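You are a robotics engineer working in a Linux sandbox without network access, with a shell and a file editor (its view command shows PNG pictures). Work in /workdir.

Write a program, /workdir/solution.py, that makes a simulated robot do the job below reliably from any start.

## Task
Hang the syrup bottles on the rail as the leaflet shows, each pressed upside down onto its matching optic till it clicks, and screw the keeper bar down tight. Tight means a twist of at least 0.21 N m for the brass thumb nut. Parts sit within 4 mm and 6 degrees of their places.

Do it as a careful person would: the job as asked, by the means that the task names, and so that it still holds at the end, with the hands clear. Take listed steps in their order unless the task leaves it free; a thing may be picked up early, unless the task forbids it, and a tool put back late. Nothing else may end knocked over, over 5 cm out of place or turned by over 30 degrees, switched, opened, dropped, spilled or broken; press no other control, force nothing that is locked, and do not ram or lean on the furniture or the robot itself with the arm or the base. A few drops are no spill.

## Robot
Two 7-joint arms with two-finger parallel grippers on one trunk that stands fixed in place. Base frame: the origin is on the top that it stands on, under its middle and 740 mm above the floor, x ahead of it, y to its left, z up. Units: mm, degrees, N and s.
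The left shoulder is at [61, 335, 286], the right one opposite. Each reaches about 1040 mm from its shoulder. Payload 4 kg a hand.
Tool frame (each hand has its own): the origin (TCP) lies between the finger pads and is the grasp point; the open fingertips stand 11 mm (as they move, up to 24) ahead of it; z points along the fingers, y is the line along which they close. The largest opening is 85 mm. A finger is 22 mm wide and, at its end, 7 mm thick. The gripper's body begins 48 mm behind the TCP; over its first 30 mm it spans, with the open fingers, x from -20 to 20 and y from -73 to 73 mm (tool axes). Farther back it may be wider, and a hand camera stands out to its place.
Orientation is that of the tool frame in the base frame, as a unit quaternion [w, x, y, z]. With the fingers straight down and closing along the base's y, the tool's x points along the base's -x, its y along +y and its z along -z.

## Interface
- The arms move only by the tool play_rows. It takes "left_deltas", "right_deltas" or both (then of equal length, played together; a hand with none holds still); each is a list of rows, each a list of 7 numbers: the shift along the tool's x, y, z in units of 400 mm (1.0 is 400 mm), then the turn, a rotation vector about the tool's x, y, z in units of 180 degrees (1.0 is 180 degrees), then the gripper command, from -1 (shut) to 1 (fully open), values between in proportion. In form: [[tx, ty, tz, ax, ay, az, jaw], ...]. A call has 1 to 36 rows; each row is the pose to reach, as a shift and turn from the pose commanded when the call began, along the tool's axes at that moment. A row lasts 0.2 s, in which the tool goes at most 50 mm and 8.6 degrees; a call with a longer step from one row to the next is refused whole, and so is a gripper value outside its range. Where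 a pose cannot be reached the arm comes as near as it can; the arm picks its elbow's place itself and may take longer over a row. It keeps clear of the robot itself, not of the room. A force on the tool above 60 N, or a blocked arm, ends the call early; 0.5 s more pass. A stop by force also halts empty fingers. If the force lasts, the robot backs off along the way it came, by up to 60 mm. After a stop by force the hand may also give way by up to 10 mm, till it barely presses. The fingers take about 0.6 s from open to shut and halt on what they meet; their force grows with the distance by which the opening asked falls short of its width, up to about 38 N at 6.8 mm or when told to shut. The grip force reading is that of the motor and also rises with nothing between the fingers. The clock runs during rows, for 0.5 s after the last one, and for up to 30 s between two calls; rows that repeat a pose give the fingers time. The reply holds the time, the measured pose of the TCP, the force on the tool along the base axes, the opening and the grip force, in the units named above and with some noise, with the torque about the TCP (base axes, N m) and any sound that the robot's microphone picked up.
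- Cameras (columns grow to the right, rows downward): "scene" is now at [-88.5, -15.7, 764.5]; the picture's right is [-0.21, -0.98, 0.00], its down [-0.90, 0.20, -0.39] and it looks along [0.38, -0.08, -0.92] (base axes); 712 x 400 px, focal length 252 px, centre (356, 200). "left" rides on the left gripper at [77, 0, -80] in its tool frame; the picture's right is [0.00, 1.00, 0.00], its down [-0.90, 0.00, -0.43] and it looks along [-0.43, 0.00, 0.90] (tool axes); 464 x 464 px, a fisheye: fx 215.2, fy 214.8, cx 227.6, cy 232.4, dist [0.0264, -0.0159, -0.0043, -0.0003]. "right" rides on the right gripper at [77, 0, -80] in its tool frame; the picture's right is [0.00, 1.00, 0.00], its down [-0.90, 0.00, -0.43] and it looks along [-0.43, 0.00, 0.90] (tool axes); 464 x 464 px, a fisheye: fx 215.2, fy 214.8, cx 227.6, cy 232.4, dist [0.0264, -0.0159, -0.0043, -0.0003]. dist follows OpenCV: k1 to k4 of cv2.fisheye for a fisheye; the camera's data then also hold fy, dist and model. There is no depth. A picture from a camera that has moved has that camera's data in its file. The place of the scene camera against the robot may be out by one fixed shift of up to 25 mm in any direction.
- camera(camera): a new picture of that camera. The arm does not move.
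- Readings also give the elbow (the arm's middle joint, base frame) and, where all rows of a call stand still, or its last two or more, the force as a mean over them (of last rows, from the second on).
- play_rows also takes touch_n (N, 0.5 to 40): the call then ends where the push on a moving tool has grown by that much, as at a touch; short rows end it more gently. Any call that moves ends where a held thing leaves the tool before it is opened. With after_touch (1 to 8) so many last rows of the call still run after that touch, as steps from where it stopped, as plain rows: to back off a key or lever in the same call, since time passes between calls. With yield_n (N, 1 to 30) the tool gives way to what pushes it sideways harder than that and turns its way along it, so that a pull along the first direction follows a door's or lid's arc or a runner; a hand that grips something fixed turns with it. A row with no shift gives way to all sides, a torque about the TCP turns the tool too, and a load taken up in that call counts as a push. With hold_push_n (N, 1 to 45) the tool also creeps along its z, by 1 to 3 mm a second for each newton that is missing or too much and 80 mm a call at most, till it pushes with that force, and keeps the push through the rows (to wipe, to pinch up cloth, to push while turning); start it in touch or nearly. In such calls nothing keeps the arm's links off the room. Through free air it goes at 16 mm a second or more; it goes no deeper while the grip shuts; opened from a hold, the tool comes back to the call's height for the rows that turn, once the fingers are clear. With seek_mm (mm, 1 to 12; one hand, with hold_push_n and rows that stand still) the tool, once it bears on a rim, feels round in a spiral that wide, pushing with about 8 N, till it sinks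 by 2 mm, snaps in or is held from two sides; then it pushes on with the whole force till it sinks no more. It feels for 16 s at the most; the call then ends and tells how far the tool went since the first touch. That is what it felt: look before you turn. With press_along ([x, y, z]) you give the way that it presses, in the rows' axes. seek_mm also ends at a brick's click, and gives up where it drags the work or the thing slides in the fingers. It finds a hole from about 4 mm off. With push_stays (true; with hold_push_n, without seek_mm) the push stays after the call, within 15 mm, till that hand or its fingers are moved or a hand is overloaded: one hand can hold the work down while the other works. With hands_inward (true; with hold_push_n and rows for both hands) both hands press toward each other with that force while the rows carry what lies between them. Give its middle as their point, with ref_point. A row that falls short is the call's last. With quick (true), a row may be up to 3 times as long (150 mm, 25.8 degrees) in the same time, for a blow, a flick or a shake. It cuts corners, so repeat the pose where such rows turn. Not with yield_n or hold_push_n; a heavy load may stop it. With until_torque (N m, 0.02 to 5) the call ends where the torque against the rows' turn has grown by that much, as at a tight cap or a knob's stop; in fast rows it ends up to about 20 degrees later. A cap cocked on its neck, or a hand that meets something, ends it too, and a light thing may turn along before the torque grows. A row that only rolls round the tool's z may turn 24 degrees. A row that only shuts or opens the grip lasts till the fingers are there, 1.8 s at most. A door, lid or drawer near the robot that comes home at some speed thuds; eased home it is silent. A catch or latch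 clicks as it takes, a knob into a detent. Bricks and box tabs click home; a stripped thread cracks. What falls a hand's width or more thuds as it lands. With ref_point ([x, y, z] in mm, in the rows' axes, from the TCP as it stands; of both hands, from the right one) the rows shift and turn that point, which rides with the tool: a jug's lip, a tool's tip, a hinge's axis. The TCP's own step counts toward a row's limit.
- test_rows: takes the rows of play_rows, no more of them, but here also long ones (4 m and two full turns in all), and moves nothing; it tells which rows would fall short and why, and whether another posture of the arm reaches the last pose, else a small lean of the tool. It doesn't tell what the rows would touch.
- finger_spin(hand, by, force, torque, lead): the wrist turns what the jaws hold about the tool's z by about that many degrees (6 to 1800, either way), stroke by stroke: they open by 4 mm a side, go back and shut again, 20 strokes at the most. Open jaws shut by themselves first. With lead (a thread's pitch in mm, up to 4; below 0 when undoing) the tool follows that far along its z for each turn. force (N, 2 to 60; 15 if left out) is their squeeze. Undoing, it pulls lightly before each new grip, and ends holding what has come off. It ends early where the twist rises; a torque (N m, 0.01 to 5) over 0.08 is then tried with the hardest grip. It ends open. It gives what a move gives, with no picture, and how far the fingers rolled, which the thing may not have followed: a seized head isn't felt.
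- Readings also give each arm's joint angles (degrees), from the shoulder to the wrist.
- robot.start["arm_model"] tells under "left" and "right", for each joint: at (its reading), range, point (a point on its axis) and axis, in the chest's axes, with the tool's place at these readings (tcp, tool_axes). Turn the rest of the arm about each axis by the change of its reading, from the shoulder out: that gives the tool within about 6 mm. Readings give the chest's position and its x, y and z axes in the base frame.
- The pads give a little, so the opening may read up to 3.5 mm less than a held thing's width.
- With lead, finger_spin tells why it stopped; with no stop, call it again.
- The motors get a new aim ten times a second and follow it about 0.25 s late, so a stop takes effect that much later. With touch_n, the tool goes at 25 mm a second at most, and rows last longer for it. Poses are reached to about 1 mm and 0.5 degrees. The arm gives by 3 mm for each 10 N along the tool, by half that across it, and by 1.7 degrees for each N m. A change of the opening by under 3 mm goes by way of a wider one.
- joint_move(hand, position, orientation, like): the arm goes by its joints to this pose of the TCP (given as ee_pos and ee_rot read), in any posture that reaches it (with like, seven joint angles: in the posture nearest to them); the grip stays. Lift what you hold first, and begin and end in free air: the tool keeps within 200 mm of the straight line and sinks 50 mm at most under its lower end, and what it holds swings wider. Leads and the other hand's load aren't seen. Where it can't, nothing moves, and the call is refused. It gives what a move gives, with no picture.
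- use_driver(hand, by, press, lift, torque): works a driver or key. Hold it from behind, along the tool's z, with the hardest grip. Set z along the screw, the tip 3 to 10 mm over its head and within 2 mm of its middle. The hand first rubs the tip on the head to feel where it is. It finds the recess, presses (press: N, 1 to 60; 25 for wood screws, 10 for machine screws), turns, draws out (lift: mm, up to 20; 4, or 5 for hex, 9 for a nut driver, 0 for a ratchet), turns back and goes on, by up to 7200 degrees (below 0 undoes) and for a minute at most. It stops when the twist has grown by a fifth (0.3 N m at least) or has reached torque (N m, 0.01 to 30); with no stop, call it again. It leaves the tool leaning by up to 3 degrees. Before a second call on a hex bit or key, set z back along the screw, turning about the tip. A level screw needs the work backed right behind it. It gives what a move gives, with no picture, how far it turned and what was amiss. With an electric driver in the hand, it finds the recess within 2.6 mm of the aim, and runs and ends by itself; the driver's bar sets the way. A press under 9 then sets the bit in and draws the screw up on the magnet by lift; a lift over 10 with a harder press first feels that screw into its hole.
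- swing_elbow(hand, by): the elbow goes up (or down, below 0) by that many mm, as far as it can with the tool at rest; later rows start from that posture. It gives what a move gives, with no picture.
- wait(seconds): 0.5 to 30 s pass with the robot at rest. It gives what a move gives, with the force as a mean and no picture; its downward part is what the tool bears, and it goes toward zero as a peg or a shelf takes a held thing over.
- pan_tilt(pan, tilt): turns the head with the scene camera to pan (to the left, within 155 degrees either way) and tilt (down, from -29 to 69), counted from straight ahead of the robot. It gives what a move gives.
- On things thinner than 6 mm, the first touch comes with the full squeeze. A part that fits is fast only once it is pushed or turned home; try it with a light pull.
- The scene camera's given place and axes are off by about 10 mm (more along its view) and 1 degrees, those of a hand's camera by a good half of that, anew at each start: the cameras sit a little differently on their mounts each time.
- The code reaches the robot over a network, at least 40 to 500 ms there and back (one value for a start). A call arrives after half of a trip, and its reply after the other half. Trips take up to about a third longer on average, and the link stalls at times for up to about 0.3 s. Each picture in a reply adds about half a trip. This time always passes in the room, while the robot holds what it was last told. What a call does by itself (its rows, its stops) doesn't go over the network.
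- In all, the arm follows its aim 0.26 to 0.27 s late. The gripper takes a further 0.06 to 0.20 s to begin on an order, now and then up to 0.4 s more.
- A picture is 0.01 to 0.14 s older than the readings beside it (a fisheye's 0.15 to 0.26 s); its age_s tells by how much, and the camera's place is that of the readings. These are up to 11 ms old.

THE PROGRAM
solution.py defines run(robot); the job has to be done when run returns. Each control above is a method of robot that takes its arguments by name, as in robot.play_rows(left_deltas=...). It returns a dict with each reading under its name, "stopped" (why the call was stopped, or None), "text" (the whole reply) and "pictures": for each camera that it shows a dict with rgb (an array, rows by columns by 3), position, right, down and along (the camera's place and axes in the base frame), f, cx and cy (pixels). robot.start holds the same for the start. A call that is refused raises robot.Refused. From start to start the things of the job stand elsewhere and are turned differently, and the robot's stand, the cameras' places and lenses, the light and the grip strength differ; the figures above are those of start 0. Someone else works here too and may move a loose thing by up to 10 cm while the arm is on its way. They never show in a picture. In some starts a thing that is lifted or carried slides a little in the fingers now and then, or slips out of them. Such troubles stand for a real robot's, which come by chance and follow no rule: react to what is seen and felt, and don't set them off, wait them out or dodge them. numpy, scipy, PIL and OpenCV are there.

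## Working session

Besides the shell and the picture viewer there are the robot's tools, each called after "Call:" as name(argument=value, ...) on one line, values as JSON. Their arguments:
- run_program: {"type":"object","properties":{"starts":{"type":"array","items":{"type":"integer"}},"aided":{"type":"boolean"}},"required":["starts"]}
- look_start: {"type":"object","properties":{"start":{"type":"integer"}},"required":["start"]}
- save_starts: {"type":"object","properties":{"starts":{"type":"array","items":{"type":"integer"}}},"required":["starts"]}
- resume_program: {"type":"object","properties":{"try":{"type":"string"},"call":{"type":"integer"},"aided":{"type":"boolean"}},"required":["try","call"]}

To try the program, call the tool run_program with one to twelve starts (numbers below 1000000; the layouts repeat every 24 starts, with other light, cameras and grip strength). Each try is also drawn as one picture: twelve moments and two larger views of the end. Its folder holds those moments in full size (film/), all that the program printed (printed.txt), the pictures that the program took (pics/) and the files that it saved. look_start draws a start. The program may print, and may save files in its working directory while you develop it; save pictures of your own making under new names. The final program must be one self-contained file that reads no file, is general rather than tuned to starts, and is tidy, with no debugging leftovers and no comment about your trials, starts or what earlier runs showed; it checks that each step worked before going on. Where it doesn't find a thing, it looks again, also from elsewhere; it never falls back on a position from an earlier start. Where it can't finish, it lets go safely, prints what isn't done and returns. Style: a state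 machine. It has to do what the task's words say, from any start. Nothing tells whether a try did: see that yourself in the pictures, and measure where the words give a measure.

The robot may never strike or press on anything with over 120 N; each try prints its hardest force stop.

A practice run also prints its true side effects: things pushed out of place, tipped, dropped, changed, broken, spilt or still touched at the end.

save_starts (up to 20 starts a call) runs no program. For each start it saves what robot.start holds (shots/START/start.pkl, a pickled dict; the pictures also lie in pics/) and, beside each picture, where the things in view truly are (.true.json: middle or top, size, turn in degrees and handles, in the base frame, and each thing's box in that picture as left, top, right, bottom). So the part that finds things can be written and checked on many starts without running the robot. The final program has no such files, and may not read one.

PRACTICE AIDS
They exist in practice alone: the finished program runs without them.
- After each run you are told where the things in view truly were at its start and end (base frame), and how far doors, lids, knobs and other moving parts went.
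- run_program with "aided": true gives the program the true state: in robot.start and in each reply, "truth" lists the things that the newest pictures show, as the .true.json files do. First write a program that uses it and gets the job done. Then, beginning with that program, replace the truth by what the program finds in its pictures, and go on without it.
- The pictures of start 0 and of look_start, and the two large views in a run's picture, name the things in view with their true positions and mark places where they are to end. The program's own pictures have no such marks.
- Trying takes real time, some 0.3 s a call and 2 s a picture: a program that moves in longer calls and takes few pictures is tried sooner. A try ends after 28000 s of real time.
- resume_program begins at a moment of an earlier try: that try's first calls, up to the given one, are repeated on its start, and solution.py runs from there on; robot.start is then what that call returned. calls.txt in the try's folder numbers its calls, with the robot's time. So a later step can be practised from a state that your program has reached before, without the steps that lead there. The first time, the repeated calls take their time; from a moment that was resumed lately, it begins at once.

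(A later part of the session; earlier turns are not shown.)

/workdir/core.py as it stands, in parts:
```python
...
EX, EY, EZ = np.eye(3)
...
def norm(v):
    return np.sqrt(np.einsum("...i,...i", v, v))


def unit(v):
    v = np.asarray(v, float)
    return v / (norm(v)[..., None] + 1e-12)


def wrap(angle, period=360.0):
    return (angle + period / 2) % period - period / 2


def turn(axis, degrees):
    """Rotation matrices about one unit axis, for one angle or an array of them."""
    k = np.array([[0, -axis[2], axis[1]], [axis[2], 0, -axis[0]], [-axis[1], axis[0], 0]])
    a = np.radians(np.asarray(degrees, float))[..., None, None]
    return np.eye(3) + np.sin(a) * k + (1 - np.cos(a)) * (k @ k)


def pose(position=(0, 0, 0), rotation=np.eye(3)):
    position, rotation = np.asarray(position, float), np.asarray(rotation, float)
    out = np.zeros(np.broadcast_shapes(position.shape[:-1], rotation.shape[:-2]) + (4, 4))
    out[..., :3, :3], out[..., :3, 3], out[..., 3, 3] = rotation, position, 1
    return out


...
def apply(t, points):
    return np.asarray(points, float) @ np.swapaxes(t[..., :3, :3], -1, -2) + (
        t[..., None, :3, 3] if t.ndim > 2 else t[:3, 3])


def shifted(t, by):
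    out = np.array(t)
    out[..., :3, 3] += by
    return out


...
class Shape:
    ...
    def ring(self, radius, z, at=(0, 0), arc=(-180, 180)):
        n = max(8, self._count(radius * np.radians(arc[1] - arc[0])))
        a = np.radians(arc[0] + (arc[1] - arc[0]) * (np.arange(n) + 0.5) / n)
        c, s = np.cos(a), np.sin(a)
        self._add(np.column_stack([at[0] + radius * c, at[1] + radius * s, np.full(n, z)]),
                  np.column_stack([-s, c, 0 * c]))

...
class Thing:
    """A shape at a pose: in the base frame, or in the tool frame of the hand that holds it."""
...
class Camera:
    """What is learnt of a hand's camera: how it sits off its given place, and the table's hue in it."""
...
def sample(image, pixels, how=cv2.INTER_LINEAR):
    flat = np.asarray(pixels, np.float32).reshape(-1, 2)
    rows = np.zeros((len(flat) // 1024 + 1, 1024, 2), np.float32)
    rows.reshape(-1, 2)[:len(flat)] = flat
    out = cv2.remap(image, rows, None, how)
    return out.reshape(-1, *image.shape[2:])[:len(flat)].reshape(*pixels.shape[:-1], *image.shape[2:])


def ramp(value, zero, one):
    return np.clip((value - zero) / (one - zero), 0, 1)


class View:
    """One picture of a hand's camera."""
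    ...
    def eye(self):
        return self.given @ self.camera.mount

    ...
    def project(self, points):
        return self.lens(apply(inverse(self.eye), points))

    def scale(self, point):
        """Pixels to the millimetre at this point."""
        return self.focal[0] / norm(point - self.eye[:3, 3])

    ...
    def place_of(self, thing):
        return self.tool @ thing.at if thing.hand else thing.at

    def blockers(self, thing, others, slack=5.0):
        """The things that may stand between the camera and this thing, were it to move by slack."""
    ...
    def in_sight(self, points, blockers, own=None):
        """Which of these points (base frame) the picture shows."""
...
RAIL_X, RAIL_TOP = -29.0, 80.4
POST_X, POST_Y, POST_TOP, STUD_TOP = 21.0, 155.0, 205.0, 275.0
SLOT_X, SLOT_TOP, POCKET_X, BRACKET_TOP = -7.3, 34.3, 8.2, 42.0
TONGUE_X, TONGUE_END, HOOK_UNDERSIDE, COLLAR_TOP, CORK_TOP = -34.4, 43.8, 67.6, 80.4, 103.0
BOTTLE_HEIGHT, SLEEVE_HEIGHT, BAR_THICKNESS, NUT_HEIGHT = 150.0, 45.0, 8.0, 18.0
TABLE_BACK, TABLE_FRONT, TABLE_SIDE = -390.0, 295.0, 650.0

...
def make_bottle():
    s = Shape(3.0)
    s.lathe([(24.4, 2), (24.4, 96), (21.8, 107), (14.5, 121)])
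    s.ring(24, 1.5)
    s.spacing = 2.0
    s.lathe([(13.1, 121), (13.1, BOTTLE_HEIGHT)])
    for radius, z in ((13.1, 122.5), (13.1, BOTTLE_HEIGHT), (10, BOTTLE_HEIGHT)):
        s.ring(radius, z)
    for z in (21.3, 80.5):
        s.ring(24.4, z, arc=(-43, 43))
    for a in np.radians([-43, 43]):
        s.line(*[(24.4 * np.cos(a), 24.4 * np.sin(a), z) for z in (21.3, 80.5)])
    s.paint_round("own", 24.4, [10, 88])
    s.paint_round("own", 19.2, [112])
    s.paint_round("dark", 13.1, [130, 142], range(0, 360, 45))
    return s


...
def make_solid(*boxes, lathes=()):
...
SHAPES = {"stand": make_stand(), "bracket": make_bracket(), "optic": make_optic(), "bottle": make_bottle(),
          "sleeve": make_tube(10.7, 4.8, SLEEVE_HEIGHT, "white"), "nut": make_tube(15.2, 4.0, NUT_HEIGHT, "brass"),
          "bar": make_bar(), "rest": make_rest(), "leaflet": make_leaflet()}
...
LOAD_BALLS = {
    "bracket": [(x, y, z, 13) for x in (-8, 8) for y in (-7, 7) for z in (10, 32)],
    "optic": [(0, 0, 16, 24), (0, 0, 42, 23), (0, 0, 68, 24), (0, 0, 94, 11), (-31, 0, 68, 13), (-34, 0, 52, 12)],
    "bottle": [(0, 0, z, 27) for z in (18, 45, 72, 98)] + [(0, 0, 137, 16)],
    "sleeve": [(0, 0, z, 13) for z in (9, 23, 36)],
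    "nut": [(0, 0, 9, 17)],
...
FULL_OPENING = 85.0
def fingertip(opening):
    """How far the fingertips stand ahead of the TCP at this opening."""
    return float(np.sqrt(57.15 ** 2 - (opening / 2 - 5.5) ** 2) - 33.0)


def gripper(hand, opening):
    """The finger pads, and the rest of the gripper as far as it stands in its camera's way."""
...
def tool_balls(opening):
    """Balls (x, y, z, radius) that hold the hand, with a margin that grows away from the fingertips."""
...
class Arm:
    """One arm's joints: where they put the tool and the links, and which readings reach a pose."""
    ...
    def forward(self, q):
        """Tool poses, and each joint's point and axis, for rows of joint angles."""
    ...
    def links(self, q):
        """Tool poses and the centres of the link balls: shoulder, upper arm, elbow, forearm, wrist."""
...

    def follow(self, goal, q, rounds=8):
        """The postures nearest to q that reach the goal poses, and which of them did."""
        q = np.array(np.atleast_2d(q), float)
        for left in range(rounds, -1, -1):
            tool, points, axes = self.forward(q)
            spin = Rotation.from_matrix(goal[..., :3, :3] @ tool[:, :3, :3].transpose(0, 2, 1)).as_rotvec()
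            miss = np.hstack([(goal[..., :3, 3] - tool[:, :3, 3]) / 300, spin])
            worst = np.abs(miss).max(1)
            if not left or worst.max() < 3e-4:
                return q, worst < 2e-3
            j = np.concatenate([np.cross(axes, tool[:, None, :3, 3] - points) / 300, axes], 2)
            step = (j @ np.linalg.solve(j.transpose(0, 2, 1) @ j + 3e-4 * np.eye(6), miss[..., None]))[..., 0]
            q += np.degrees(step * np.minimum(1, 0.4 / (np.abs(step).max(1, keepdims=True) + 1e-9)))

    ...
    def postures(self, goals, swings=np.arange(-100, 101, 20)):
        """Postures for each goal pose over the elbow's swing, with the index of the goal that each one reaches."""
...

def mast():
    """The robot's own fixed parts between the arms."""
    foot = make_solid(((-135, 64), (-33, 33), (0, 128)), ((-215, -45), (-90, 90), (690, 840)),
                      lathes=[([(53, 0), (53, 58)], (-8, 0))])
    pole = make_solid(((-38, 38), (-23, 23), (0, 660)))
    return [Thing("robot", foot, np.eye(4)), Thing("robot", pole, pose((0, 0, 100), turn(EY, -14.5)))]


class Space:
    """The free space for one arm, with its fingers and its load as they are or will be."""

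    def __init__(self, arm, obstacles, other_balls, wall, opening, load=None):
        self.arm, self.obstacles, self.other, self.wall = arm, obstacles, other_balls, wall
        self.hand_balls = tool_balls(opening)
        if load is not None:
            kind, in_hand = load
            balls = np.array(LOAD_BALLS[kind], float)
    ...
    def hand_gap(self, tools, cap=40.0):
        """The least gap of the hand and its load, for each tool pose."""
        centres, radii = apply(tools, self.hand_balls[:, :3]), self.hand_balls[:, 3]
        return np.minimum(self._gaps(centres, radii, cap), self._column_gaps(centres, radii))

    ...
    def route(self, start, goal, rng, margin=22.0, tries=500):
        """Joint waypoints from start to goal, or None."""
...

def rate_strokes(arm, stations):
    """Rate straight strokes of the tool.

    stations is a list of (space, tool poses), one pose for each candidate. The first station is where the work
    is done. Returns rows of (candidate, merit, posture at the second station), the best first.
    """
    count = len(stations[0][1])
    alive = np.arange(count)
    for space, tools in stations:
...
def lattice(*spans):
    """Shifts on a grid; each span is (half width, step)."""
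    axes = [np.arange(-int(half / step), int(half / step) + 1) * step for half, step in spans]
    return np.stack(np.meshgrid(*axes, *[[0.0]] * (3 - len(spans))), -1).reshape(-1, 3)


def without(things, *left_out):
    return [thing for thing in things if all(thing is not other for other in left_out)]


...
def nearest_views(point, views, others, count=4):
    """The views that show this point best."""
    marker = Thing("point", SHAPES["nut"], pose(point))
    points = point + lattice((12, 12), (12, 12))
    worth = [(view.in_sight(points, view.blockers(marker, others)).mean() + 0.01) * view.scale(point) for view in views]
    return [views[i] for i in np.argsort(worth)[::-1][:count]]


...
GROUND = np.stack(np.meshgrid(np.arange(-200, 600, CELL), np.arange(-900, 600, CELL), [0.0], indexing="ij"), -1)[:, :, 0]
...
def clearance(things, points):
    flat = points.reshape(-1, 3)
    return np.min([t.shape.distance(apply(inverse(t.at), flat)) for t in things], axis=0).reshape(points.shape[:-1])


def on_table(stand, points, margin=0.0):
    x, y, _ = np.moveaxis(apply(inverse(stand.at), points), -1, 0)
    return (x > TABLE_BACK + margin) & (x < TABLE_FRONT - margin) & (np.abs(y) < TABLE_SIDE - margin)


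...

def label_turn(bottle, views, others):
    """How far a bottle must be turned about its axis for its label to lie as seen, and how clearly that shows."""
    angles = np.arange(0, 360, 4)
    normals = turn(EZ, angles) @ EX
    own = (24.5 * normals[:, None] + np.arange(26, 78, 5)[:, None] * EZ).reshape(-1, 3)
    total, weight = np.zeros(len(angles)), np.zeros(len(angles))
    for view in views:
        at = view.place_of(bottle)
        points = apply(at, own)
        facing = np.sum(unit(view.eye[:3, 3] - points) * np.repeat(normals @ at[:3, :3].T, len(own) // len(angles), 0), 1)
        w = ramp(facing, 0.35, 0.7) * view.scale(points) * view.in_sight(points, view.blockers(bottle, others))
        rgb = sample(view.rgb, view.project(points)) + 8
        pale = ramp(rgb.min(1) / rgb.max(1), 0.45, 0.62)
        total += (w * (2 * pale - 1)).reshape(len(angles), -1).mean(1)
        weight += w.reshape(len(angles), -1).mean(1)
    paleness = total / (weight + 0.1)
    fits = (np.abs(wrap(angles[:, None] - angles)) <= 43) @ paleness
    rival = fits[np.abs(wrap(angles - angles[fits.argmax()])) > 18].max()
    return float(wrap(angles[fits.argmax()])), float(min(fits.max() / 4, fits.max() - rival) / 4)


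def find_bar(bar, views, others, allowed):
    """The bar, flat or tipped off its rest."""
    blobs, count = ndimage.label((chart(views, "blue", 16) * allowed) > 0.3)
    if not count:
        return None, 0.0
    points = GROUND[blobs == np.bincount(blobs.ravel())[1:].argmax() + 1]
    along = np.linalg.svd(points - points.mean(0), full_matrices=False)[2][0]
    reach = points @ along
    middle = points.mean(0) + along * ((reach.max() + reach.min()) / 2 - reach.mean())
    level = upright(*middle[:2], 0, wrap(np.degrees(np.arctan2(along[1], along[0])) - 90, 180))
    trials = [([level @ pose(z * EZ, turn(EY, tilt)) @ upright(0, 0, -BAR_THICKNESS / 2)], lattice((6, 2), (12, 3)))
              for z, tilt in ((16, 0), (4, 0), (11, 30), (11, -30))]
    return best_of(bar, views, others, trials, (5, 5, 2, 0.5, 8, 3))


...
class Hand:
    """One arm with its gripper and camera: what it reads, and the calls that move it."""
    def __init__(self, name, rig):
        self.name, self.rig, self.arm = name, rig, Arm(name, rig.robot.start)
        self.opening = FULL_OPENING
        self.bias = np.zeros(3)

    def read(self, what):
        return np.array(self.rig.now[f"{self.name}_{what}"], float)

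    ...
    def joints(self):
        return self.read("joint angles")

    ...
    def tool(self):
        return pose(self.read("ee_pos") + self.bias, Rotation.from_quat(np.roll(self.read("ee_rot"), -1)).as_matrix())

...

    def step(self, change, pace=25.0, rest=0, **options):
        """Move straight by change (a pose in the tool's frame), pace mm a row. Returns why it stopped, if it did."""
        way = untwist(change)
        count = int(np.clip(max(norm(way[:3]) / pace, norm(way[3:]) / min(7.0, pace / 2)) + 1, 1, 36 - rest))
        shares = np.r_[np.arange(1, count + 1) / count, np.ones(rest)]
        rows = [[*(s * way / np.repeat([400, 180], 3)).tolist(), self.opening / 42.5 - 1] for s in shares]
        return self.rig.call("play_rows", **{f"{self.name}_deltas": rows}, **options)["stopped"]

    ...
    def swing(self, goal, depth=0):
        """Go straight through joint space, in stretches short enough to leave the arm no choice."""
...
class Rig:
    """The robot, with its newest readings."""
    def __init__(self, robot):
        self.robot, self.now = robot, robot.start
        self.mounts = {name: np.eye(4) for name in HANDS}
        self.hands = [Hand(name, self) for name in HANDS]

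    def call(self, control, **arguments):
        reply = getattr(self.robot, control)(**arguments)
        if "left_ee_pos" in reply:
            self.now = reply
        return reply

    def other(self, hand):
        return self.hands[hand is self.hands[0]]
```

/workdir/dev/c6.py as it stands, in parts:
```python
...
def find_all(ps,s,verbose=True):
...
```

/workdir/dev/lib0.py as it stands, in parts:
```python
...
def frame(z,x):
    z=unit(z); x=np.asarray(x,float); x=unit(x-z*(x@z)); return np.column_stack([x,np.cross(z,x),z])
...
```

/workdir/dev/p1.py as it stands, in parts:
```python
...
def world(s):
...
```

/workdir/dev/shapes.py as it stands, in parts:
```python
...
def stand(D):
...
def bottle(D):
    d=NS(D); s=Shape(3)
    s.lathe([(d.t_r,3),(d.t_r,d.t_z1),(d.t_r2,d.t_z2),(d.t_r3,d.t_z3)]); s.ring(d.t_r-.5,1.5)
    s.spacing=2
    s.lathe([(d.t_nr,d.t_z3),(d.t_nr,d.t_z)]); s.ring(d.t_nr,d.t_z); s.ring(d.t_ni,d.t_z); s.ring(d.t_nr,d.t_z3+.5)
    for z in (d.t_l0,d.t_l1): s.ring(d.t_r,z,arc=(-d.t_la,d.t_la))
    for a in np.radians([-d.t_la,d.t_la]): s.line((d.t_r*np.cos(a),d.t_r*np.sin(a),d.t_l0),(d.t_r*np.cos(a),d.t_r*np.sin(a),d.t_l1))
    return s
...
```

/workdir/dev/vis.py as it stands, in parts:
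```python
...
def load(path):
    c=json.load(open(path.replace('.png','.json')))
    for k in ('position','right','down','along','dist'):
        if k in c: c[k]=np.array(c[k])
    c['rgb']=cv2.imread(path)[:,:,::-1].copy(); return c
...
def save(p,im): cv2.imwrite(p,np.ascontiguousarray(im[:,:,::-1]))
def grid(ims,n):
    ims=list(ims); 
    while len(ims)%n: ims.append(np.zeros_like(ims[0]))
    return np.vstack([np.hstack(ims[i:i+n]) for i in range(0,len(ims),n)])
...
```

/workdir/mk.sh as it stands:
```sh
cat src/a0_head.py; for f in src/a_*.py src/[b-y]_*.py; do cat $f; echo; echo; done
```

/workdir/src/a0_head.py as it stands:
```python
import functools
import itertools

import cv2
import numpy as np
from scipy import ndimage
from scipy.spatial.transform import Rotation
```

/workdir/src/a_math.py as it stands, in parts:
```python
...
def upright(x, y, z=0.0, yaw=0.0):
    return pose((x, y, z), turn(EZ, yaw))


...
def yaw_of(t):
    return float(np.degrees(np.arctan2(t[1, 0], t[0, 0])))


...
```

View /workdir/v/a.png

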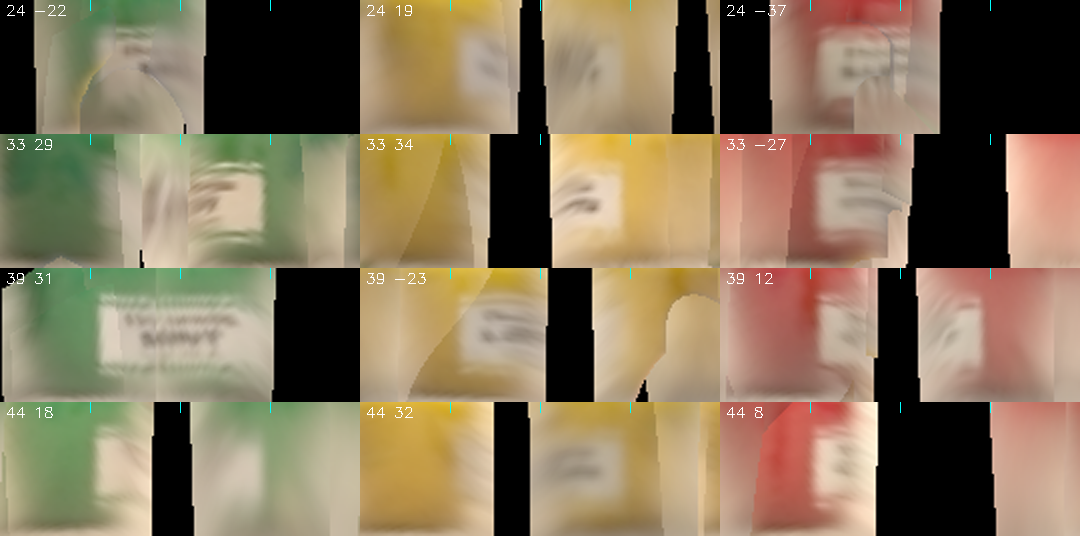

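```bash
cd /workdir; export OMP_NUM_THREADS=1 OPENBLAS_NUM_THREADS=1
python - <<'E'
import re
p='src/d_parts.py'; s=open(p).read()
s=s.replace("""        s.ring(24.4, z, arc=(-43, 43))
    for a in np.radians([-43, 43]):""","""        s.ring(24.4, z, arc=(-LABEL_ARC, LABEL_ARC))
    for a in np.radians([-LABEL_ARC, LABEL_ARC]):""")
s=s.replace("TABLE_BACK, TABLE_FRONT","LABEL_ARC = 82.0\nTABLE_BACK, TABLE_FRONT",1)
open(p,'w').write(s)
p='src/i_find.py'; s=open(p).read()
a=s.index('def label_turn'); b=s.index('def find_bar')
s=s[:a]+'''def label_turn(bottle, views, others):
    """How far a bottle must be turned about its axis for its label to lie as seen, and how clearly that shows."""
    angles = np.arange(0, 360, 2)
    normals = turn(EZ, angles) @ EX
    own = (24.4 * normals[:, None] + np.arange(28, 76, 5)[:, None] * EZ).reshape(-1, 3)
    evidence = np.zeros(len(angles))
    for view in views:
        at = view.place_of(bottle)
        points = apply(at, own)
        toward = view.eye[:3, 3] - points
        outward = np.repeat(normals @ at[:3, :3].T, len(own) // len(angles), 0)
        facing = np.sum(unit(toward - (toward @ at[:3, 2])[:, None] * at[:3, 2]) * outward, 1)
        weight = ramp(facing, 0.35, 0.7) * ramp(np.sum(unit(toward) * outward, 1), 0.1, 0.4) * view.scale(points)
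        weight *= view.in_sight(points, view.blockers(bottle, others))
        red, blue = (sample(hue, view.project(points)) for hue in view.hues)
        tint = {"green": -red, "yellow": -0.4 * blue, "red": 0.6 * red}[bottle.colour]
        body = view.project(apply(at, lattice((8, 4), (8, 4)) + 92 * EZ))
        red, blue = (np.median(sample(hue, body)) for hue in view.hues)
        full = {"green": -red, "yellow": -0.4 * blue, "red": 0.6 * red}[bottle.colour]
        evidence += (weight * np.clip(1 - 2.5 * tint / max(full, 0.15), -1, 1)).reshape(len(angles), -1).mean(1)
    fits = (np.abs(wrap(angles[:, None] - angles)) <= LABEL_ARC) @ evidence
    rival = fits[np.abs(wrap(angles - angles[fits.argmax()])) >= 10].max()
    return float(wrap(angles[fits.argmax()])), float(fits.max() - rival)


'''+s[b:]
open(p,'w').write(s)
E
sh mk.sh > core.py; python -m dev.c6 009_start24 009_start33 009_start39 009_start44 | cut -c1-170
```

```text
24 stand [129. -90.] 0.72 [88.0, 0, -88.0] leaf [ -33. -460.] 1 0.64 [0.00] bot 0.61 0.6/-74!!! [0.07] bot 0.61 0.4/-15!!! [0.00] bot 0.68 0.4/-55!!! opt 0.63 1.1/0 opt 0
33 stand [ 180. -239.] 0.73 [88.0, 0, -88.0] leaf [ 110. -607.] 19 0.76 [0.22] bot 0.60 0.8/133!!! [0.82] bot 0.68 1.2/-3 [1.80] bot 0.69 0.9/-2 opt 0.67 2.3/-1 opt 0.69 
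39 stand [ 180. -240.] 0.73 [88.0, 0, -88.0] leaf [  -5. -624.] 3 0.72 [0.78] bot 0.57 1.1/-20!!! [0.55] bot 0.61 0.6/-110!!! [1.64] bot 0.66 0.7/2 opt 0.71 1.0/-1 opt 0.
44 stand [ 179. -241.] 0.58 [88.0, 0, -88.0] leaf [  94. -617.] 9 0.70 [0.08] bot 0.54 1.8/-126!!! [0.70] bot 0.60 1.1/-2 [1.44] bot 0.66 2.8/-6 opt 0.67 1.7/-0 opt 0.73 
```

```bash
cd /workdir; export OMP_NUM_THREADS=1 OPENBLAS_NUM_THREADS=1; cat > dev/l2.py <<'E'
from dev.c6 import *
rows=[]; D=[]
for a in sys.argv[1:]:
    ps=sorted(glob.glob(f'runs/{a}/pics/*t.png'))[:8]; s=int(a.split('start')[1])
    C,vs,fixed,parts=find_all(ps,s,False)
    W=world(s%24)
    for b in parts[:3]:
        w=[w for w in W if w.kind=='bottle' and w.colour==b.colour][0]
        b.at=at=upright(*b.at[:2,3],0,yaw_of(w.at))
        if b.colour!='green' and s!=24: continue
        for v in nearest_views(b.middle,vs,fixed,4):
            c=v.project(b.middle).astype(int); im=np.pad(v.rgb,((50,50),(50,50),(0,0)))[c[1]:c[1]+100,c[0]:c[0]+100]
            if im.shape[:2]!=(100,100): im=np.zeros((100,100,3))
            rows.append(V.up(np.uint8(255*(im/255)**.8),2.2))
V.save('v/a.png',V.grid(rows,6))
E
python -m dev.l2 009_start24 009_start33 009_start39 009_start44
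```

```text
(no output)
```

View /workdir/v/a.png

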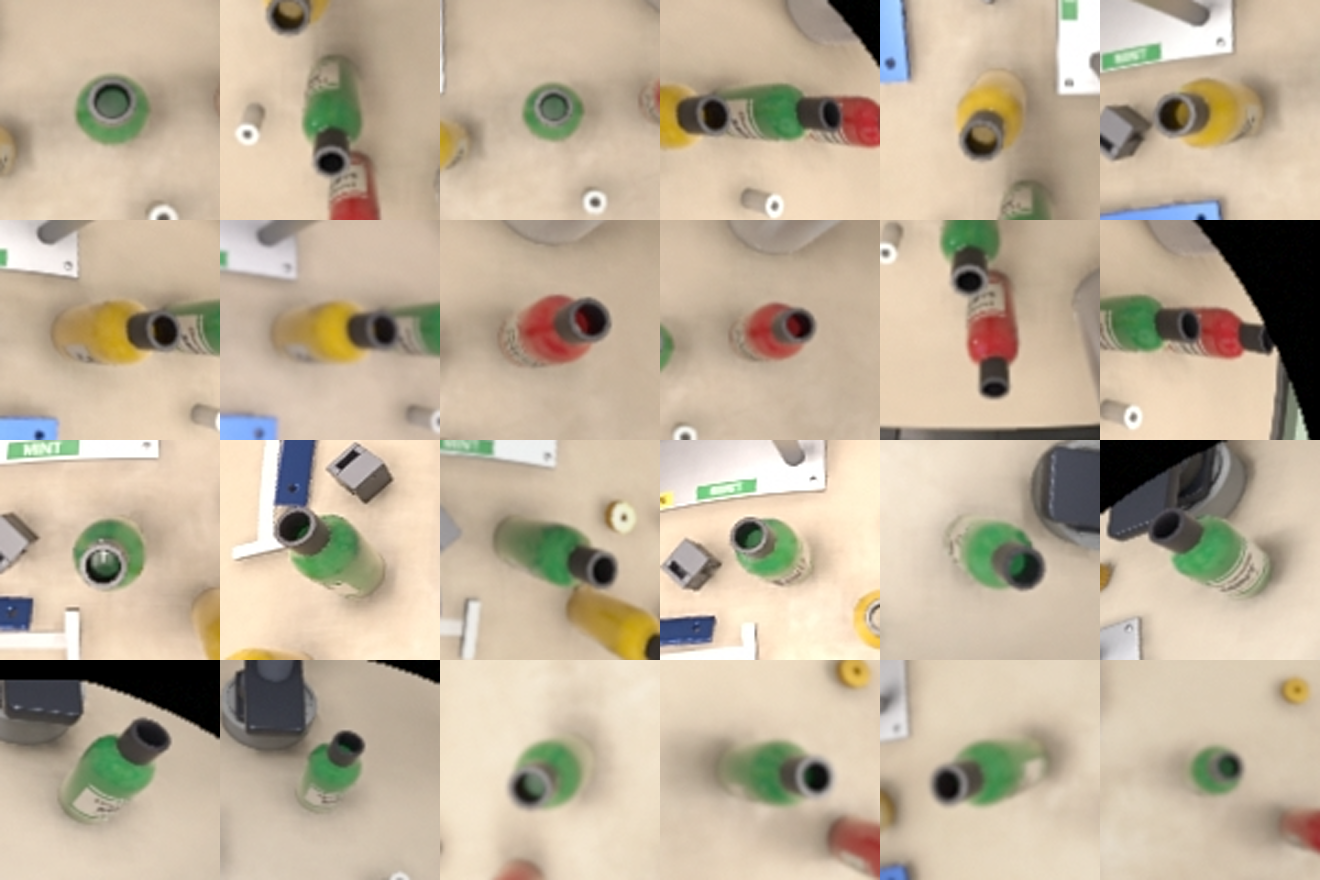

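```bash
cd /workdir; export OMP_NUM_THREADS=1 OPENBLAS_NUM_THREADS=1
cat > src/g_grasp.py <<'E'
def grip(centre, heading, lean, ahead):
    """A tool pose in a part's frame.

    The camera's side faces heading; lean tips the wrist toward that side (below zero) or away from it;
    the point centre lies so far ahead of the TCP.
    """
    r = turn(EZ, heading) @ turn(EY, -lean) @ np.diag([1.0, -1, -1])
    return pose(np.array(centre, float) - ahead * r[:, 2], r)


class Grasp:
    """One way to hold a part: its width between the fingers, and tool poses that hold it so, each with a cost."""

    def __init__(self, width, spare, grips, seats=True):
        self.width, self.opening, self.seats = width, width + spare, seats
        self.grips, self.costs = (np.array(column, float) for column in zip(*grips))


def sine(degrees):
    return float(np.sin(np.radians(degrees)))


def steps(half, step):
    return range(-half, half + 1, step)


GRASPS = {
    "bracket": [
        Grasp(36.3, 18, [(grip((0, 0, 30), h, lean, 10), abs(lean) / 6) for h in (90, -90) for lean in steps(60, 10)]),
        Grasp(33.6, 18, [(grip((11 * sine(90 - lean), 0, 15 + 10 * abs(sine(lean))), h, sign * lean, fingertip(33.6)),
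                          4 + abs(lean) / 6 + sign) for h, sign in ((180, 1), (0, -1)) for lean in steps(70, 10)])],
    "optic": [
        Grasp(41.4, 18, [(grip((0, 0, 73), h + turned, lean, 6), abs(lean) / 8 + abs(turned) / 6 + extra)
                         for h, extra in ((180, 0), (0, 2)) for turned in steps(45, 15) for lean in steps(60, 15)])],
    "bottle": [
        Grasp(48.8, 24, [(grip((0, 0, z), 180 + turned, lean, 3), (90 - lean) / 5 + abs(turned) / 8 + (z - 66) / 6)
                         for z in (66, 84) for turned in steps(50, 10) for lean in (88, 82, 76)]),
        Grasp(26.2, 22, [(grip((0, 0, 139), h, lean, 10), abs(lean) / 5)
                         for h in range(0, 360, 30) for lean in steps(60, 20)], seats=False)],
    "sleeve": [
        Grasp(21.4, 22, [(grip((0, 0, 32), h, lean, 10), abs(lean) / 5)
                         for h in range(0, 360, 30) for lean in steps(45, 15)])],
    "nut": [
        Grasp(30.4, 20, [(grip((0, 0, 3), h, 0, fingertip(30.4)), 0) for h in range(0, 360, 15)]),
        Grasp(30.4, 20, [(grip((0, 0, 3 + 11 * abs(sine(lean))), h, lean, fingertip(30.4)), abs(lean) / 5)
                         for h in range(0, 360, 30) for lean in (-50, -35, -20, 20, 35, 50)], seats=False)],
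    "bar": [
        Grasp(30.0, 22, [(grip((0, y, 1 + 11 * abs(sine(lean))), h, lean, fingertip(30)), abs(y) / 6 + abs(lean) / 2)
                         for y in (0, -44, 44) for h in (90, -90) for lean in (-15, 0, 15)])],
}
# The turns about its upright axis that leave a part as it was, and how far it sinks onto its seat.
SYMMETRIES = {"sleeve": range(0, 360, 30), "nut": range(0, 360, 15), "bar": (0, 180)}
OVERLAP = {"bracket": SLOT_TOP, "optic": HOOK_UNDERSIDE - TONGUE_END, "bottle": CORK_TOP - COLLAR_TOP,
           "sleeve": STUD_TOP - POST_TOP, "bar": STUD_TOP - POST_TOP - SLEEVE_HEIGHT,
           "nut": STUD_TOP - POST_TOP - SLEEVE_HEIGHT - BAR_THICKNESS}
BACK, LIFT, HOVER = 60.0, 45.0, 22.0


def seat(kind, y):
    """Where a part ends, in the stand's frame."""
    bracket_z = RAIL_TOP - SLOT_TOP
    optic_z = bracket_z + BRACKET_TOP - HOOK_UNDERSIDE
    bar_z = POST_TOP + SLEEVE_HEIGHT
    return {"bracket": upright(RAIL_X - SLOT_X, y, bracket_z),
            "optic": upright(POST_X, y, optic_z),
            "bottle": pose((POST_X, y, optic_z + COLLAR_TOP + BOTTLE_HEIGHT), turn(EX, 180)),
            "sleeve": upright(POST_X, y, POST_TOP),
            "bar": upright(POST_X, 0, bar_z),
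            "nut": upright(POST_X, y, bar_z + BAR_THICKNESS)}[kind]
E
cat > src/k_scene.py <<'E'
class Slot:
    """A place on the stand, and the part that sits there."""

    def __init__(self, kind, y, colour=None):
        self.kind, self.y, self.colour, self.part = kind, y, colour, None

    def __str__(self):
        side = "left" if self.y > 0 else "right" if self.y < 0 else "middle"
        return self.kind if self.kind == "bar" else f"{self.colour or side} {self.kind}"


class Scene:
    """What is known of the table: the stand and its slots, the other fixed things, and the parts."""

    def __init__(self):
        self.stand, self.slots = None, []
        self.fixtures, self.parts = robot_body(), []

    def set_stand(self, stand, order):
        """Take in the stand, with its slots in the leaflet's order."""
        self.stand = stand
        self.fixtures.append(stand)
        self.slots = ([Slot("bracket", y) for y in order.values()]
                      + [Slot(kind, y, colour) for kind in ("optic", "bottle") for colour, y in order.items()]
                      + [Slot("sleeve", -POST_Y), Slot("sleeve", POST_Y), Slot("bar", 0.0)]
                      + [Slot("nut", -POST_Y), Slot("nut", POST_Y)])

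    @property
    def things(self):
        return self.fixtures + self.parts

    @property
    def loose(self):
        return without(self.parts, *[slot.part for slot in self.slots])

    @property
    def wall(self):
        return self.stand.at[0, 3] + TABLE_BACK if self.stand else -200.0

    @property
    def next_slots(self):
        """The empty slots of the first step that is not done."""
        empty = [slot for slot in self.slots if slot.part is None]
        return [slot for slot in empty if slot.kind == empty[0].kind]

    def seat(self, slot):
        return self.stand.at @ seat(slot.kind, slot.y)
E
cat > src/l_planner.py <<'E'
PARKED = {"left": np.array([0.0, -12, 90, 88, 0, 90, 0]), "right": np.array([0.0, -12, 90, 88, 0, 90, 0])}
GOOD, NO_WAY = 8.0, -99.0


class Leg:
    """One carry: a hand takes the part by a grip and brings it to goal, a slot's seat or a place on the table."""

    def __init__(self, part, hand, grasp, grip, goal, slot=None):
        self.part, self.hand, self.grasp, self.grip, self.goal, self.slot = part, hand, grasp, grip, goal, slot

    @property
    def rise(self):
        return OVERLAP[self.part.kind] + HOVER if self.slot else LIFT


def levelled(at):
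    """A bar's pose with its tip about its long axis taken out."""
    return upright(*apply(at, (0, 0, BAR_THICKNESS / 2)), yaw_of(at)) @ upright(0, 0, -BAR_THICKNESS / 2)


class Planner:
    """Chooses hands, grips and postures, for a scene in which the idle arm is parked."""

    def __init__(self, scene, arms):
        self.scene, self.arms = scene, arms

    def space(self, hand, opening, part=None):
        other = HANDS[hand == HANDS[0]]
        return Space(self.arms[hand], [t for t in without(self.scene.things, part) if not t.hand],
                     self.arms[other].balls(PARKED[other], FULL_OPENING), self.scene.wall, opening)

    def strokes(self, hand, part, opening, tools, rise, placing):
        """Rate the strokes that take the part up, or put it down, at these tool poses."""
        space = self.space(hand, opening, part)
        raised, back = shifted(tools, rise * EZ), tools @ pose(-BACK * EZ)
        stations = [tools, *((raised, back) if placing else (back, raised)), tools @ pose(-BACK / 2 * EZ)]
        return rate_strokes(space, stations)

    def merits(self, hand, part, grasp, places, rise=LIFT, grips=slice(None)):
        """The merit of each grip (columns) with the part at each place (rows)."""
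        tools = places[:, None] @ grasp.grips[grips]
        _, first, same = np.unique(tools.reshape(-1, 16).round(3) + 0.0, axis=0, return_index=True, return_inverse=True)
        index, merit, _ = self.strokes(hand, part, grasp.opening, tools.reshape(-1, 4, 4)[first], rise, False)
        best = np.full(len(first), NO_WAY)
        np.maximum.at(best, index, merit)
        return best[same].reshape(tools.shape[:2])

    def picks(self, part):
        at = levelled(part.at) if part.kind == "bar" else part.at
        return {(hand, grasp): self.merits(hand, part, grasp, at[None])[0]
                for hand in HANDS for grasp in GRASPS[part.kind]}

    def goals(self, slot):
        return np.array([self.scene.seat(slot) @ upright(0, 0, 0, yaw) for yaw in SYMMETRIES.get(slot.kind, [0])])

    def places(self, slot, part=None):
        part = part or Thing(slot.kind, SHAPES[slot.kind], np.eye(4))
        return {(hand, grasp): self.merits(hand, part, grasp, self.goals(slot), OVERLAP[slot.kind] + HOVER)
                for hand in HANDS for grasp in GRASPS[slot.kind] if grasp.seats}

    def direct(self, part, slot, picks, places):
        """The best single carry to the slot, with its merit."""
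        best = (NO_WAY / 2, None)
        for (hand, grasp), merits in places.items():
            both = np.minimum(merits, picks[hand, grasp]) - grasp.costs
            i, j = np.unravel_index(both.argmax(), both.shape)
            if both[i, j] > best[0]:
                best = (both[i, j], Leg(part, hand, grasp, grasp.grips[j], self.goals(slot)[i], slot))
        return best

    def spots(self, part, count=14):
        """Roomy places on the table, spread out, the nearest to the part and the stand first."""
        points = GROUND[::5, ::5].reshape(-1, 3)
        points = points[on_table(self.scene.stand, points, 90) & (points[:, 0] > 120)]
        others = [t for t in without(self.scene.things, part) if not t.hand]
        room = np.minimum(clearance(others, points + 10 * EZ), 110)
        worth = room - (norm(points - part.middle) + norm(points - self.scene.stand.middle)) / 20
        chosen = []
        for point in points[room > 55][np.argsort(-worth[room > 55])]:
            if len(chosen) < count and all(norm(point - other) > 70 for other in chosen):
                chosen.append(point)
        return chosen

    def has_room(self, part, at):
        balls = np.array(LOAD_BALLS[part.kind], float)
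        centres = apply(at, balls[:, :3])
        others = [t for t in without(self.scene.things, part) if not t.hand]
        return (clearance(others, centres) - balls[:, 3]).min() > 25 and on_table(self.scene.stand, centres, 60).all()

    def by_table(self, part, picks, places):
        """The best carry to a place on the table from which a second one reaches the slot, with its merit."""
        def shortlist(merits, grasp):
            worth = merits - grasp.costs
            return np.argsort(-worth)[:min(8, int((merits > NO_WAY).sum()))]

        places = {way: merits.max(0) for way, merits in places.items()}
        best = (NO_WAY / 2, None)
        for spot in self.spots(part):
            stops = np.array([at for at in (upright(*spot, yaw) for yaw in range(0, 360, 30)) if self.has_room(part, at)])
            onward = np.full(len(stops), NO_WAY)
            for (hand, grasp), merits in places.items():
                some = shortlist(merits, grasp)
                if len(some) and len(stops):
                    worth = np.minimum(self.merits(hand, part, grasp, stops, grips=some), merits[some]) - grasp.costs[some]
                    onward = np.maximum(onward, worth.max(1))
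            stops, onward = stops[onward > best[0]], onward[onward > best[0]]
            for (hand, grasp), merits in picks.items():
                some = shortlist(merits, grasp)
                if len(some) and len(stops):
                    worth = np.minimum(self.merits(hand, part, grasp, stops, grips=some), merits[some]) - grasp.costs[some]
                    worth = np.minimum(worth, onward[:, None]) + 0.1 * np.maximum(worth, onward[:, None])
                    i, j = np.unravel_index(worth.argmax(), worth.shape)
                    if worth[i, j] > best[0]:
                        best = (worth[i, j], Leg(part, hand, grasp, grasp.grips[some[j]], stops[i]))
            if best[0] > GOOD + 8:
                break
        return best

    def next_leg(self, slots, parts):
        """The next carry toward one of these slots, the hardest slot first; None if there is none."""
        picks = {part: self.picks(part) for part in parts}
        places = {slot: self.places(slot, next((p for p in parts if slot.colour and p.colour == slot.colour), None))
                  for slot in slots}
        ease = {slot: max((m - way[1].costs).max() for way, m in places[slot].items()) for slot in slots}
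        for slot in sorted((slot for slot in slots if ease[slot] > NO_WAY / 2), key=ease.get):
            fitting = [part for part in parts if part.colour == slot.colour]
            flat = [part for part in fitting if part.kind != "bar" or part.at[2, 2] > 0.98]
            best = max([(NO_WAY / 2, None)] + [self.direct(part, slot, picks[part], places[slot]) for part in flat],
                       key=lambda option: option[0])
            if best[0] < min(GOOD, ease[slot] - 6) and fitting:
                part = max(fitting, key=lambda p: max((m - way[1].costs).max() for way, m in picks[p].items()))
                detour = self.by_table(part, picks[part], places[slot])
                best = detour if detour[0] > best[0] + 8 else best
            if best[1]:
                best[1].merit = (best[0], ease[slot])
                return best[1]
        return None
E
python - <<'E'
p='src/f_plan.py'; s=open(p).read()
a=s.index('def mast'); b=s.index('class Space')
s='''def robot_body():
    """The robot's own fixed parts: the mast between the arms, and the arms' columns."""
    foot = make_solid(((-135, 64), (-33, 33), (0, 128)), ((-215, -45), (-90, 90), (690, 840)),
                      lathes=[([(53, 0), (53, 58)], (-8, 0))])
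    pole = make_solid(((-38, 38), (-23, 23), (0, 660)))
    column = make_solid(lathes=[([(48, 0), (48, 205)], (0, 0))])
    return [Thing("robot", foot, np.eye(4)), Thing("robot", pole, pose((0, 0, 100), turn(EY, -14.5))),
            Thing("robot", column, upright(61, 335)), Thing("robot", column, upright(61, -335))]


'''+s[b:]
a=s.index('def rate_strokes')
s=s[:a]+'''def rate_strokes(space, stations):
    """Rate straight strokes of the tool through the stations, each an array with one pose for each candidate.

    The work is done at the first station, and the stroke is entered at the second. Returns three arrays,
    over the postures that can do it: the candidate, the merit, and the posture at the entry.
    """
    arm, alive = space.arm, np.arange(len(stations[0]))
    for tools in stations:
        alive = alive[space.hand_gap(tools[alive], cap=1.0) > 0] if len(alive) else alive
    first, index = arm.postures(stations[0][alive]) if len(alive) else (np.zeros((0, 7)), alive)
    index, merit, entry = alive[index], np.full(len(first), 100.0), first
    for number, tools in enumerate(stations):
        if not len(index):
            return index, merit, entry
        q, reached = arm.follow(tools[index], first, rounds=6)
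        ease = np.min([arm.room(q) - 3, np.abs(q[:, 5]) - 10, q[:, 3] - 16], axis=0)
        keep = np.flatnonzero(reached & (ease > 0) & (np.abs(q - first).max(1) < 50))
        gap = space.gap(q[keep], cap=12.0) if len(keep) else np.zeros(0)
        keep, gap = keep[gap > 0], gap[gap > 0]
        entry = q if number == 1 else entry
        first, entry, index = first[keep], entry[keep], index[keep]
        merit = np.min([merit[keep], 2 * np.minimum(ease[keep], 15), 18 + gap], axis=0)
    if len(index):
        elbow = arm.forward(first)[1][:, 3, 2]
        merit = merit - np.maximum(0, 560 - elbow) / 15 - np.maximum(0, np.abs(first[:, 2]) - 100) / 10
    return index, merit, entry
'''
open(p,'w').write(s)
p='src/e_arm.py'; s=open(p).read()
s=s.replace('''    def follow(self, goal''','''    def balls(self, q, opening):
        """Balls (x, y, z, radius) that hold the whole arm in one posture."""
        (tool,), (links,) = self.links(q)
        own = tool_balls(opening)
        return np.vstack([np.column_stack([links, self.LINK_RADII]), np.column_stack([apply(tool, own[:, :3]), own[:, 3]])])

    def follow(self, goal''')
open(p,'w').write(s)
E
sh mk.sh > core.py; cat > dev/t0.py <<'E'
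from core import *
import pickle
np.set_printoptions(suppress=True,precision=0,linewidth=160)
d=pickle.load(open('shots/0/start.pkl','rb'))
for h in HANDS:
    A=Arm(h,d)
    for q in ([0,-12,90,88,0,90,0],[0,-12,-90,88,0,90,0]):
        t,p,a=A.forward(np.array(q,float)); print(h,q,p[0,3],p[0,5],t[0,:3,3],t[0,:3,0].round(1)*10)
E
python -m dev.t0
```

```text
left [0, -12, 90, 88, 0, 90, 0] [-21. 342. 699.] [-17. 656. 711.] [ 47. 667. 408.] [-0. 10.  0.]
left [0, -12, -90, 88, 0, 90, 0] [-34. 342. 696.] [-42.  28. 706.] [ 22.  17. 403.] [ -0. -10.   0.]
right [0, -12, 90, 88, 0, 90, 0] [ -21. -342.  699.] [ -17. -656.  711.] [  47. -667.  408.] [ -0. -10.   0.]
right [0, -12, -90, 88, 0, 90, 0] [ -34. -342.  696.] [-42. -28. 706.] [ 22. -17. 403.] [-0. 10.  0.]
```

```bash
cd /workdir; export OMP_NUM_THREADS=1 OPENBLAS_NUM_THREADS=1
python - <<'E'
p='src/m_rig.py'; s=open(p).read()
a=s.index('    def balls(self'); b=s.index('    def step(self')
s=s[:a]+'''    def view(self, picture):
        return View(picture, self.camera, gripper(self.name, self.gape))

    def picture(self):
        self.rig.call("wait", seconds=0.5)
        view = self.view(self.rig.call("camera", camera=self.name)["pictures"][self.name])
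        self.bias = view.tool[:3, 3] - self.read("ee_pos")
        return view

'''+s[b:]
s=s.replace('''        self.opening = FULL_OPENING
''','''        self.camera, self.opening = Camera(name), FULL_OPENING
''')
s=s.replace('''    @property
    def force(self):''','''    @property
    def gape(self):
        """The distance between the pads' faces, which give a little under a grip."""
        return self.width + (1.5 if self.opening == 0 else 0.0)

    @property
    def force(self):''')
s=s.replace('''        self.mounts = {name: np.eye(4) for name in HANDS}
        self.hands = [Hand(name, self) for name in HANDS]''','''        self.hands = {name: Hand(name, self) for name in HANDS}''')
s=s.replace('return self.hands[hand is self.hands[0]]','return self.hands[HANDS[hand.name == HANDS[0]]]')
open(p,'w').write(s)
E
sh mk.sh > core.py
cat > dev/e7.py <<'E'
SURVEY=[("right",(310,-290,335),180),("right",(290,-620,335),180),("right",(210,-570,340),90),
        ("left",(310,-70,335),180),("left",(290,210,335),180),("left",(200,90,340),-90)]
def run(robot):
    import time,pickle
    rig=Rig(robot); rng=np.random.default_rng(0)
    unknown=[Thing('unknown',make_solid(((-400,520),(-900,450),(0,255))),np.eye(4))]+robot_body()
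    H=rig.hands; log=[]
    def space(h): o=rig.other(h); return Space(h.arm,unknown,o.arm.balls(o.joints,85),-200,85)
    def go(h,q):
        path=space(h).route(h.joints,q,rng)
        if path is None: print('no route'); return False
        for p in path[1:]: h.swing(p)
        return True
    go(H['left'],np.r_[PARKED['left'][:6],H['left'].joints[6]])
    for i,(n,p,hd) in enumerate(SURVEY):
        h=H[n]; sp=space(h)
        q,_=h.arm.postures(grip(p,hd,0,0)[None]); ok=(h.arm.room(q)>8)&(sp.gap(q)>15); q=q[ok]
        if not len(q): print('no posture',i); continue
        q=q[(np.abs(q-h.joints)*[1,1,1,1,.6,.6,.3]).sum(1).argmin()]
        if go(h,q): h.picture()
        if i==2: go(h,np.r_[PARKED['right'][:6],h.joints[6]])
    print(rig.now['time'])
E
cat core.py dev/e7.py > solution.py
```

```text
(no output)
```

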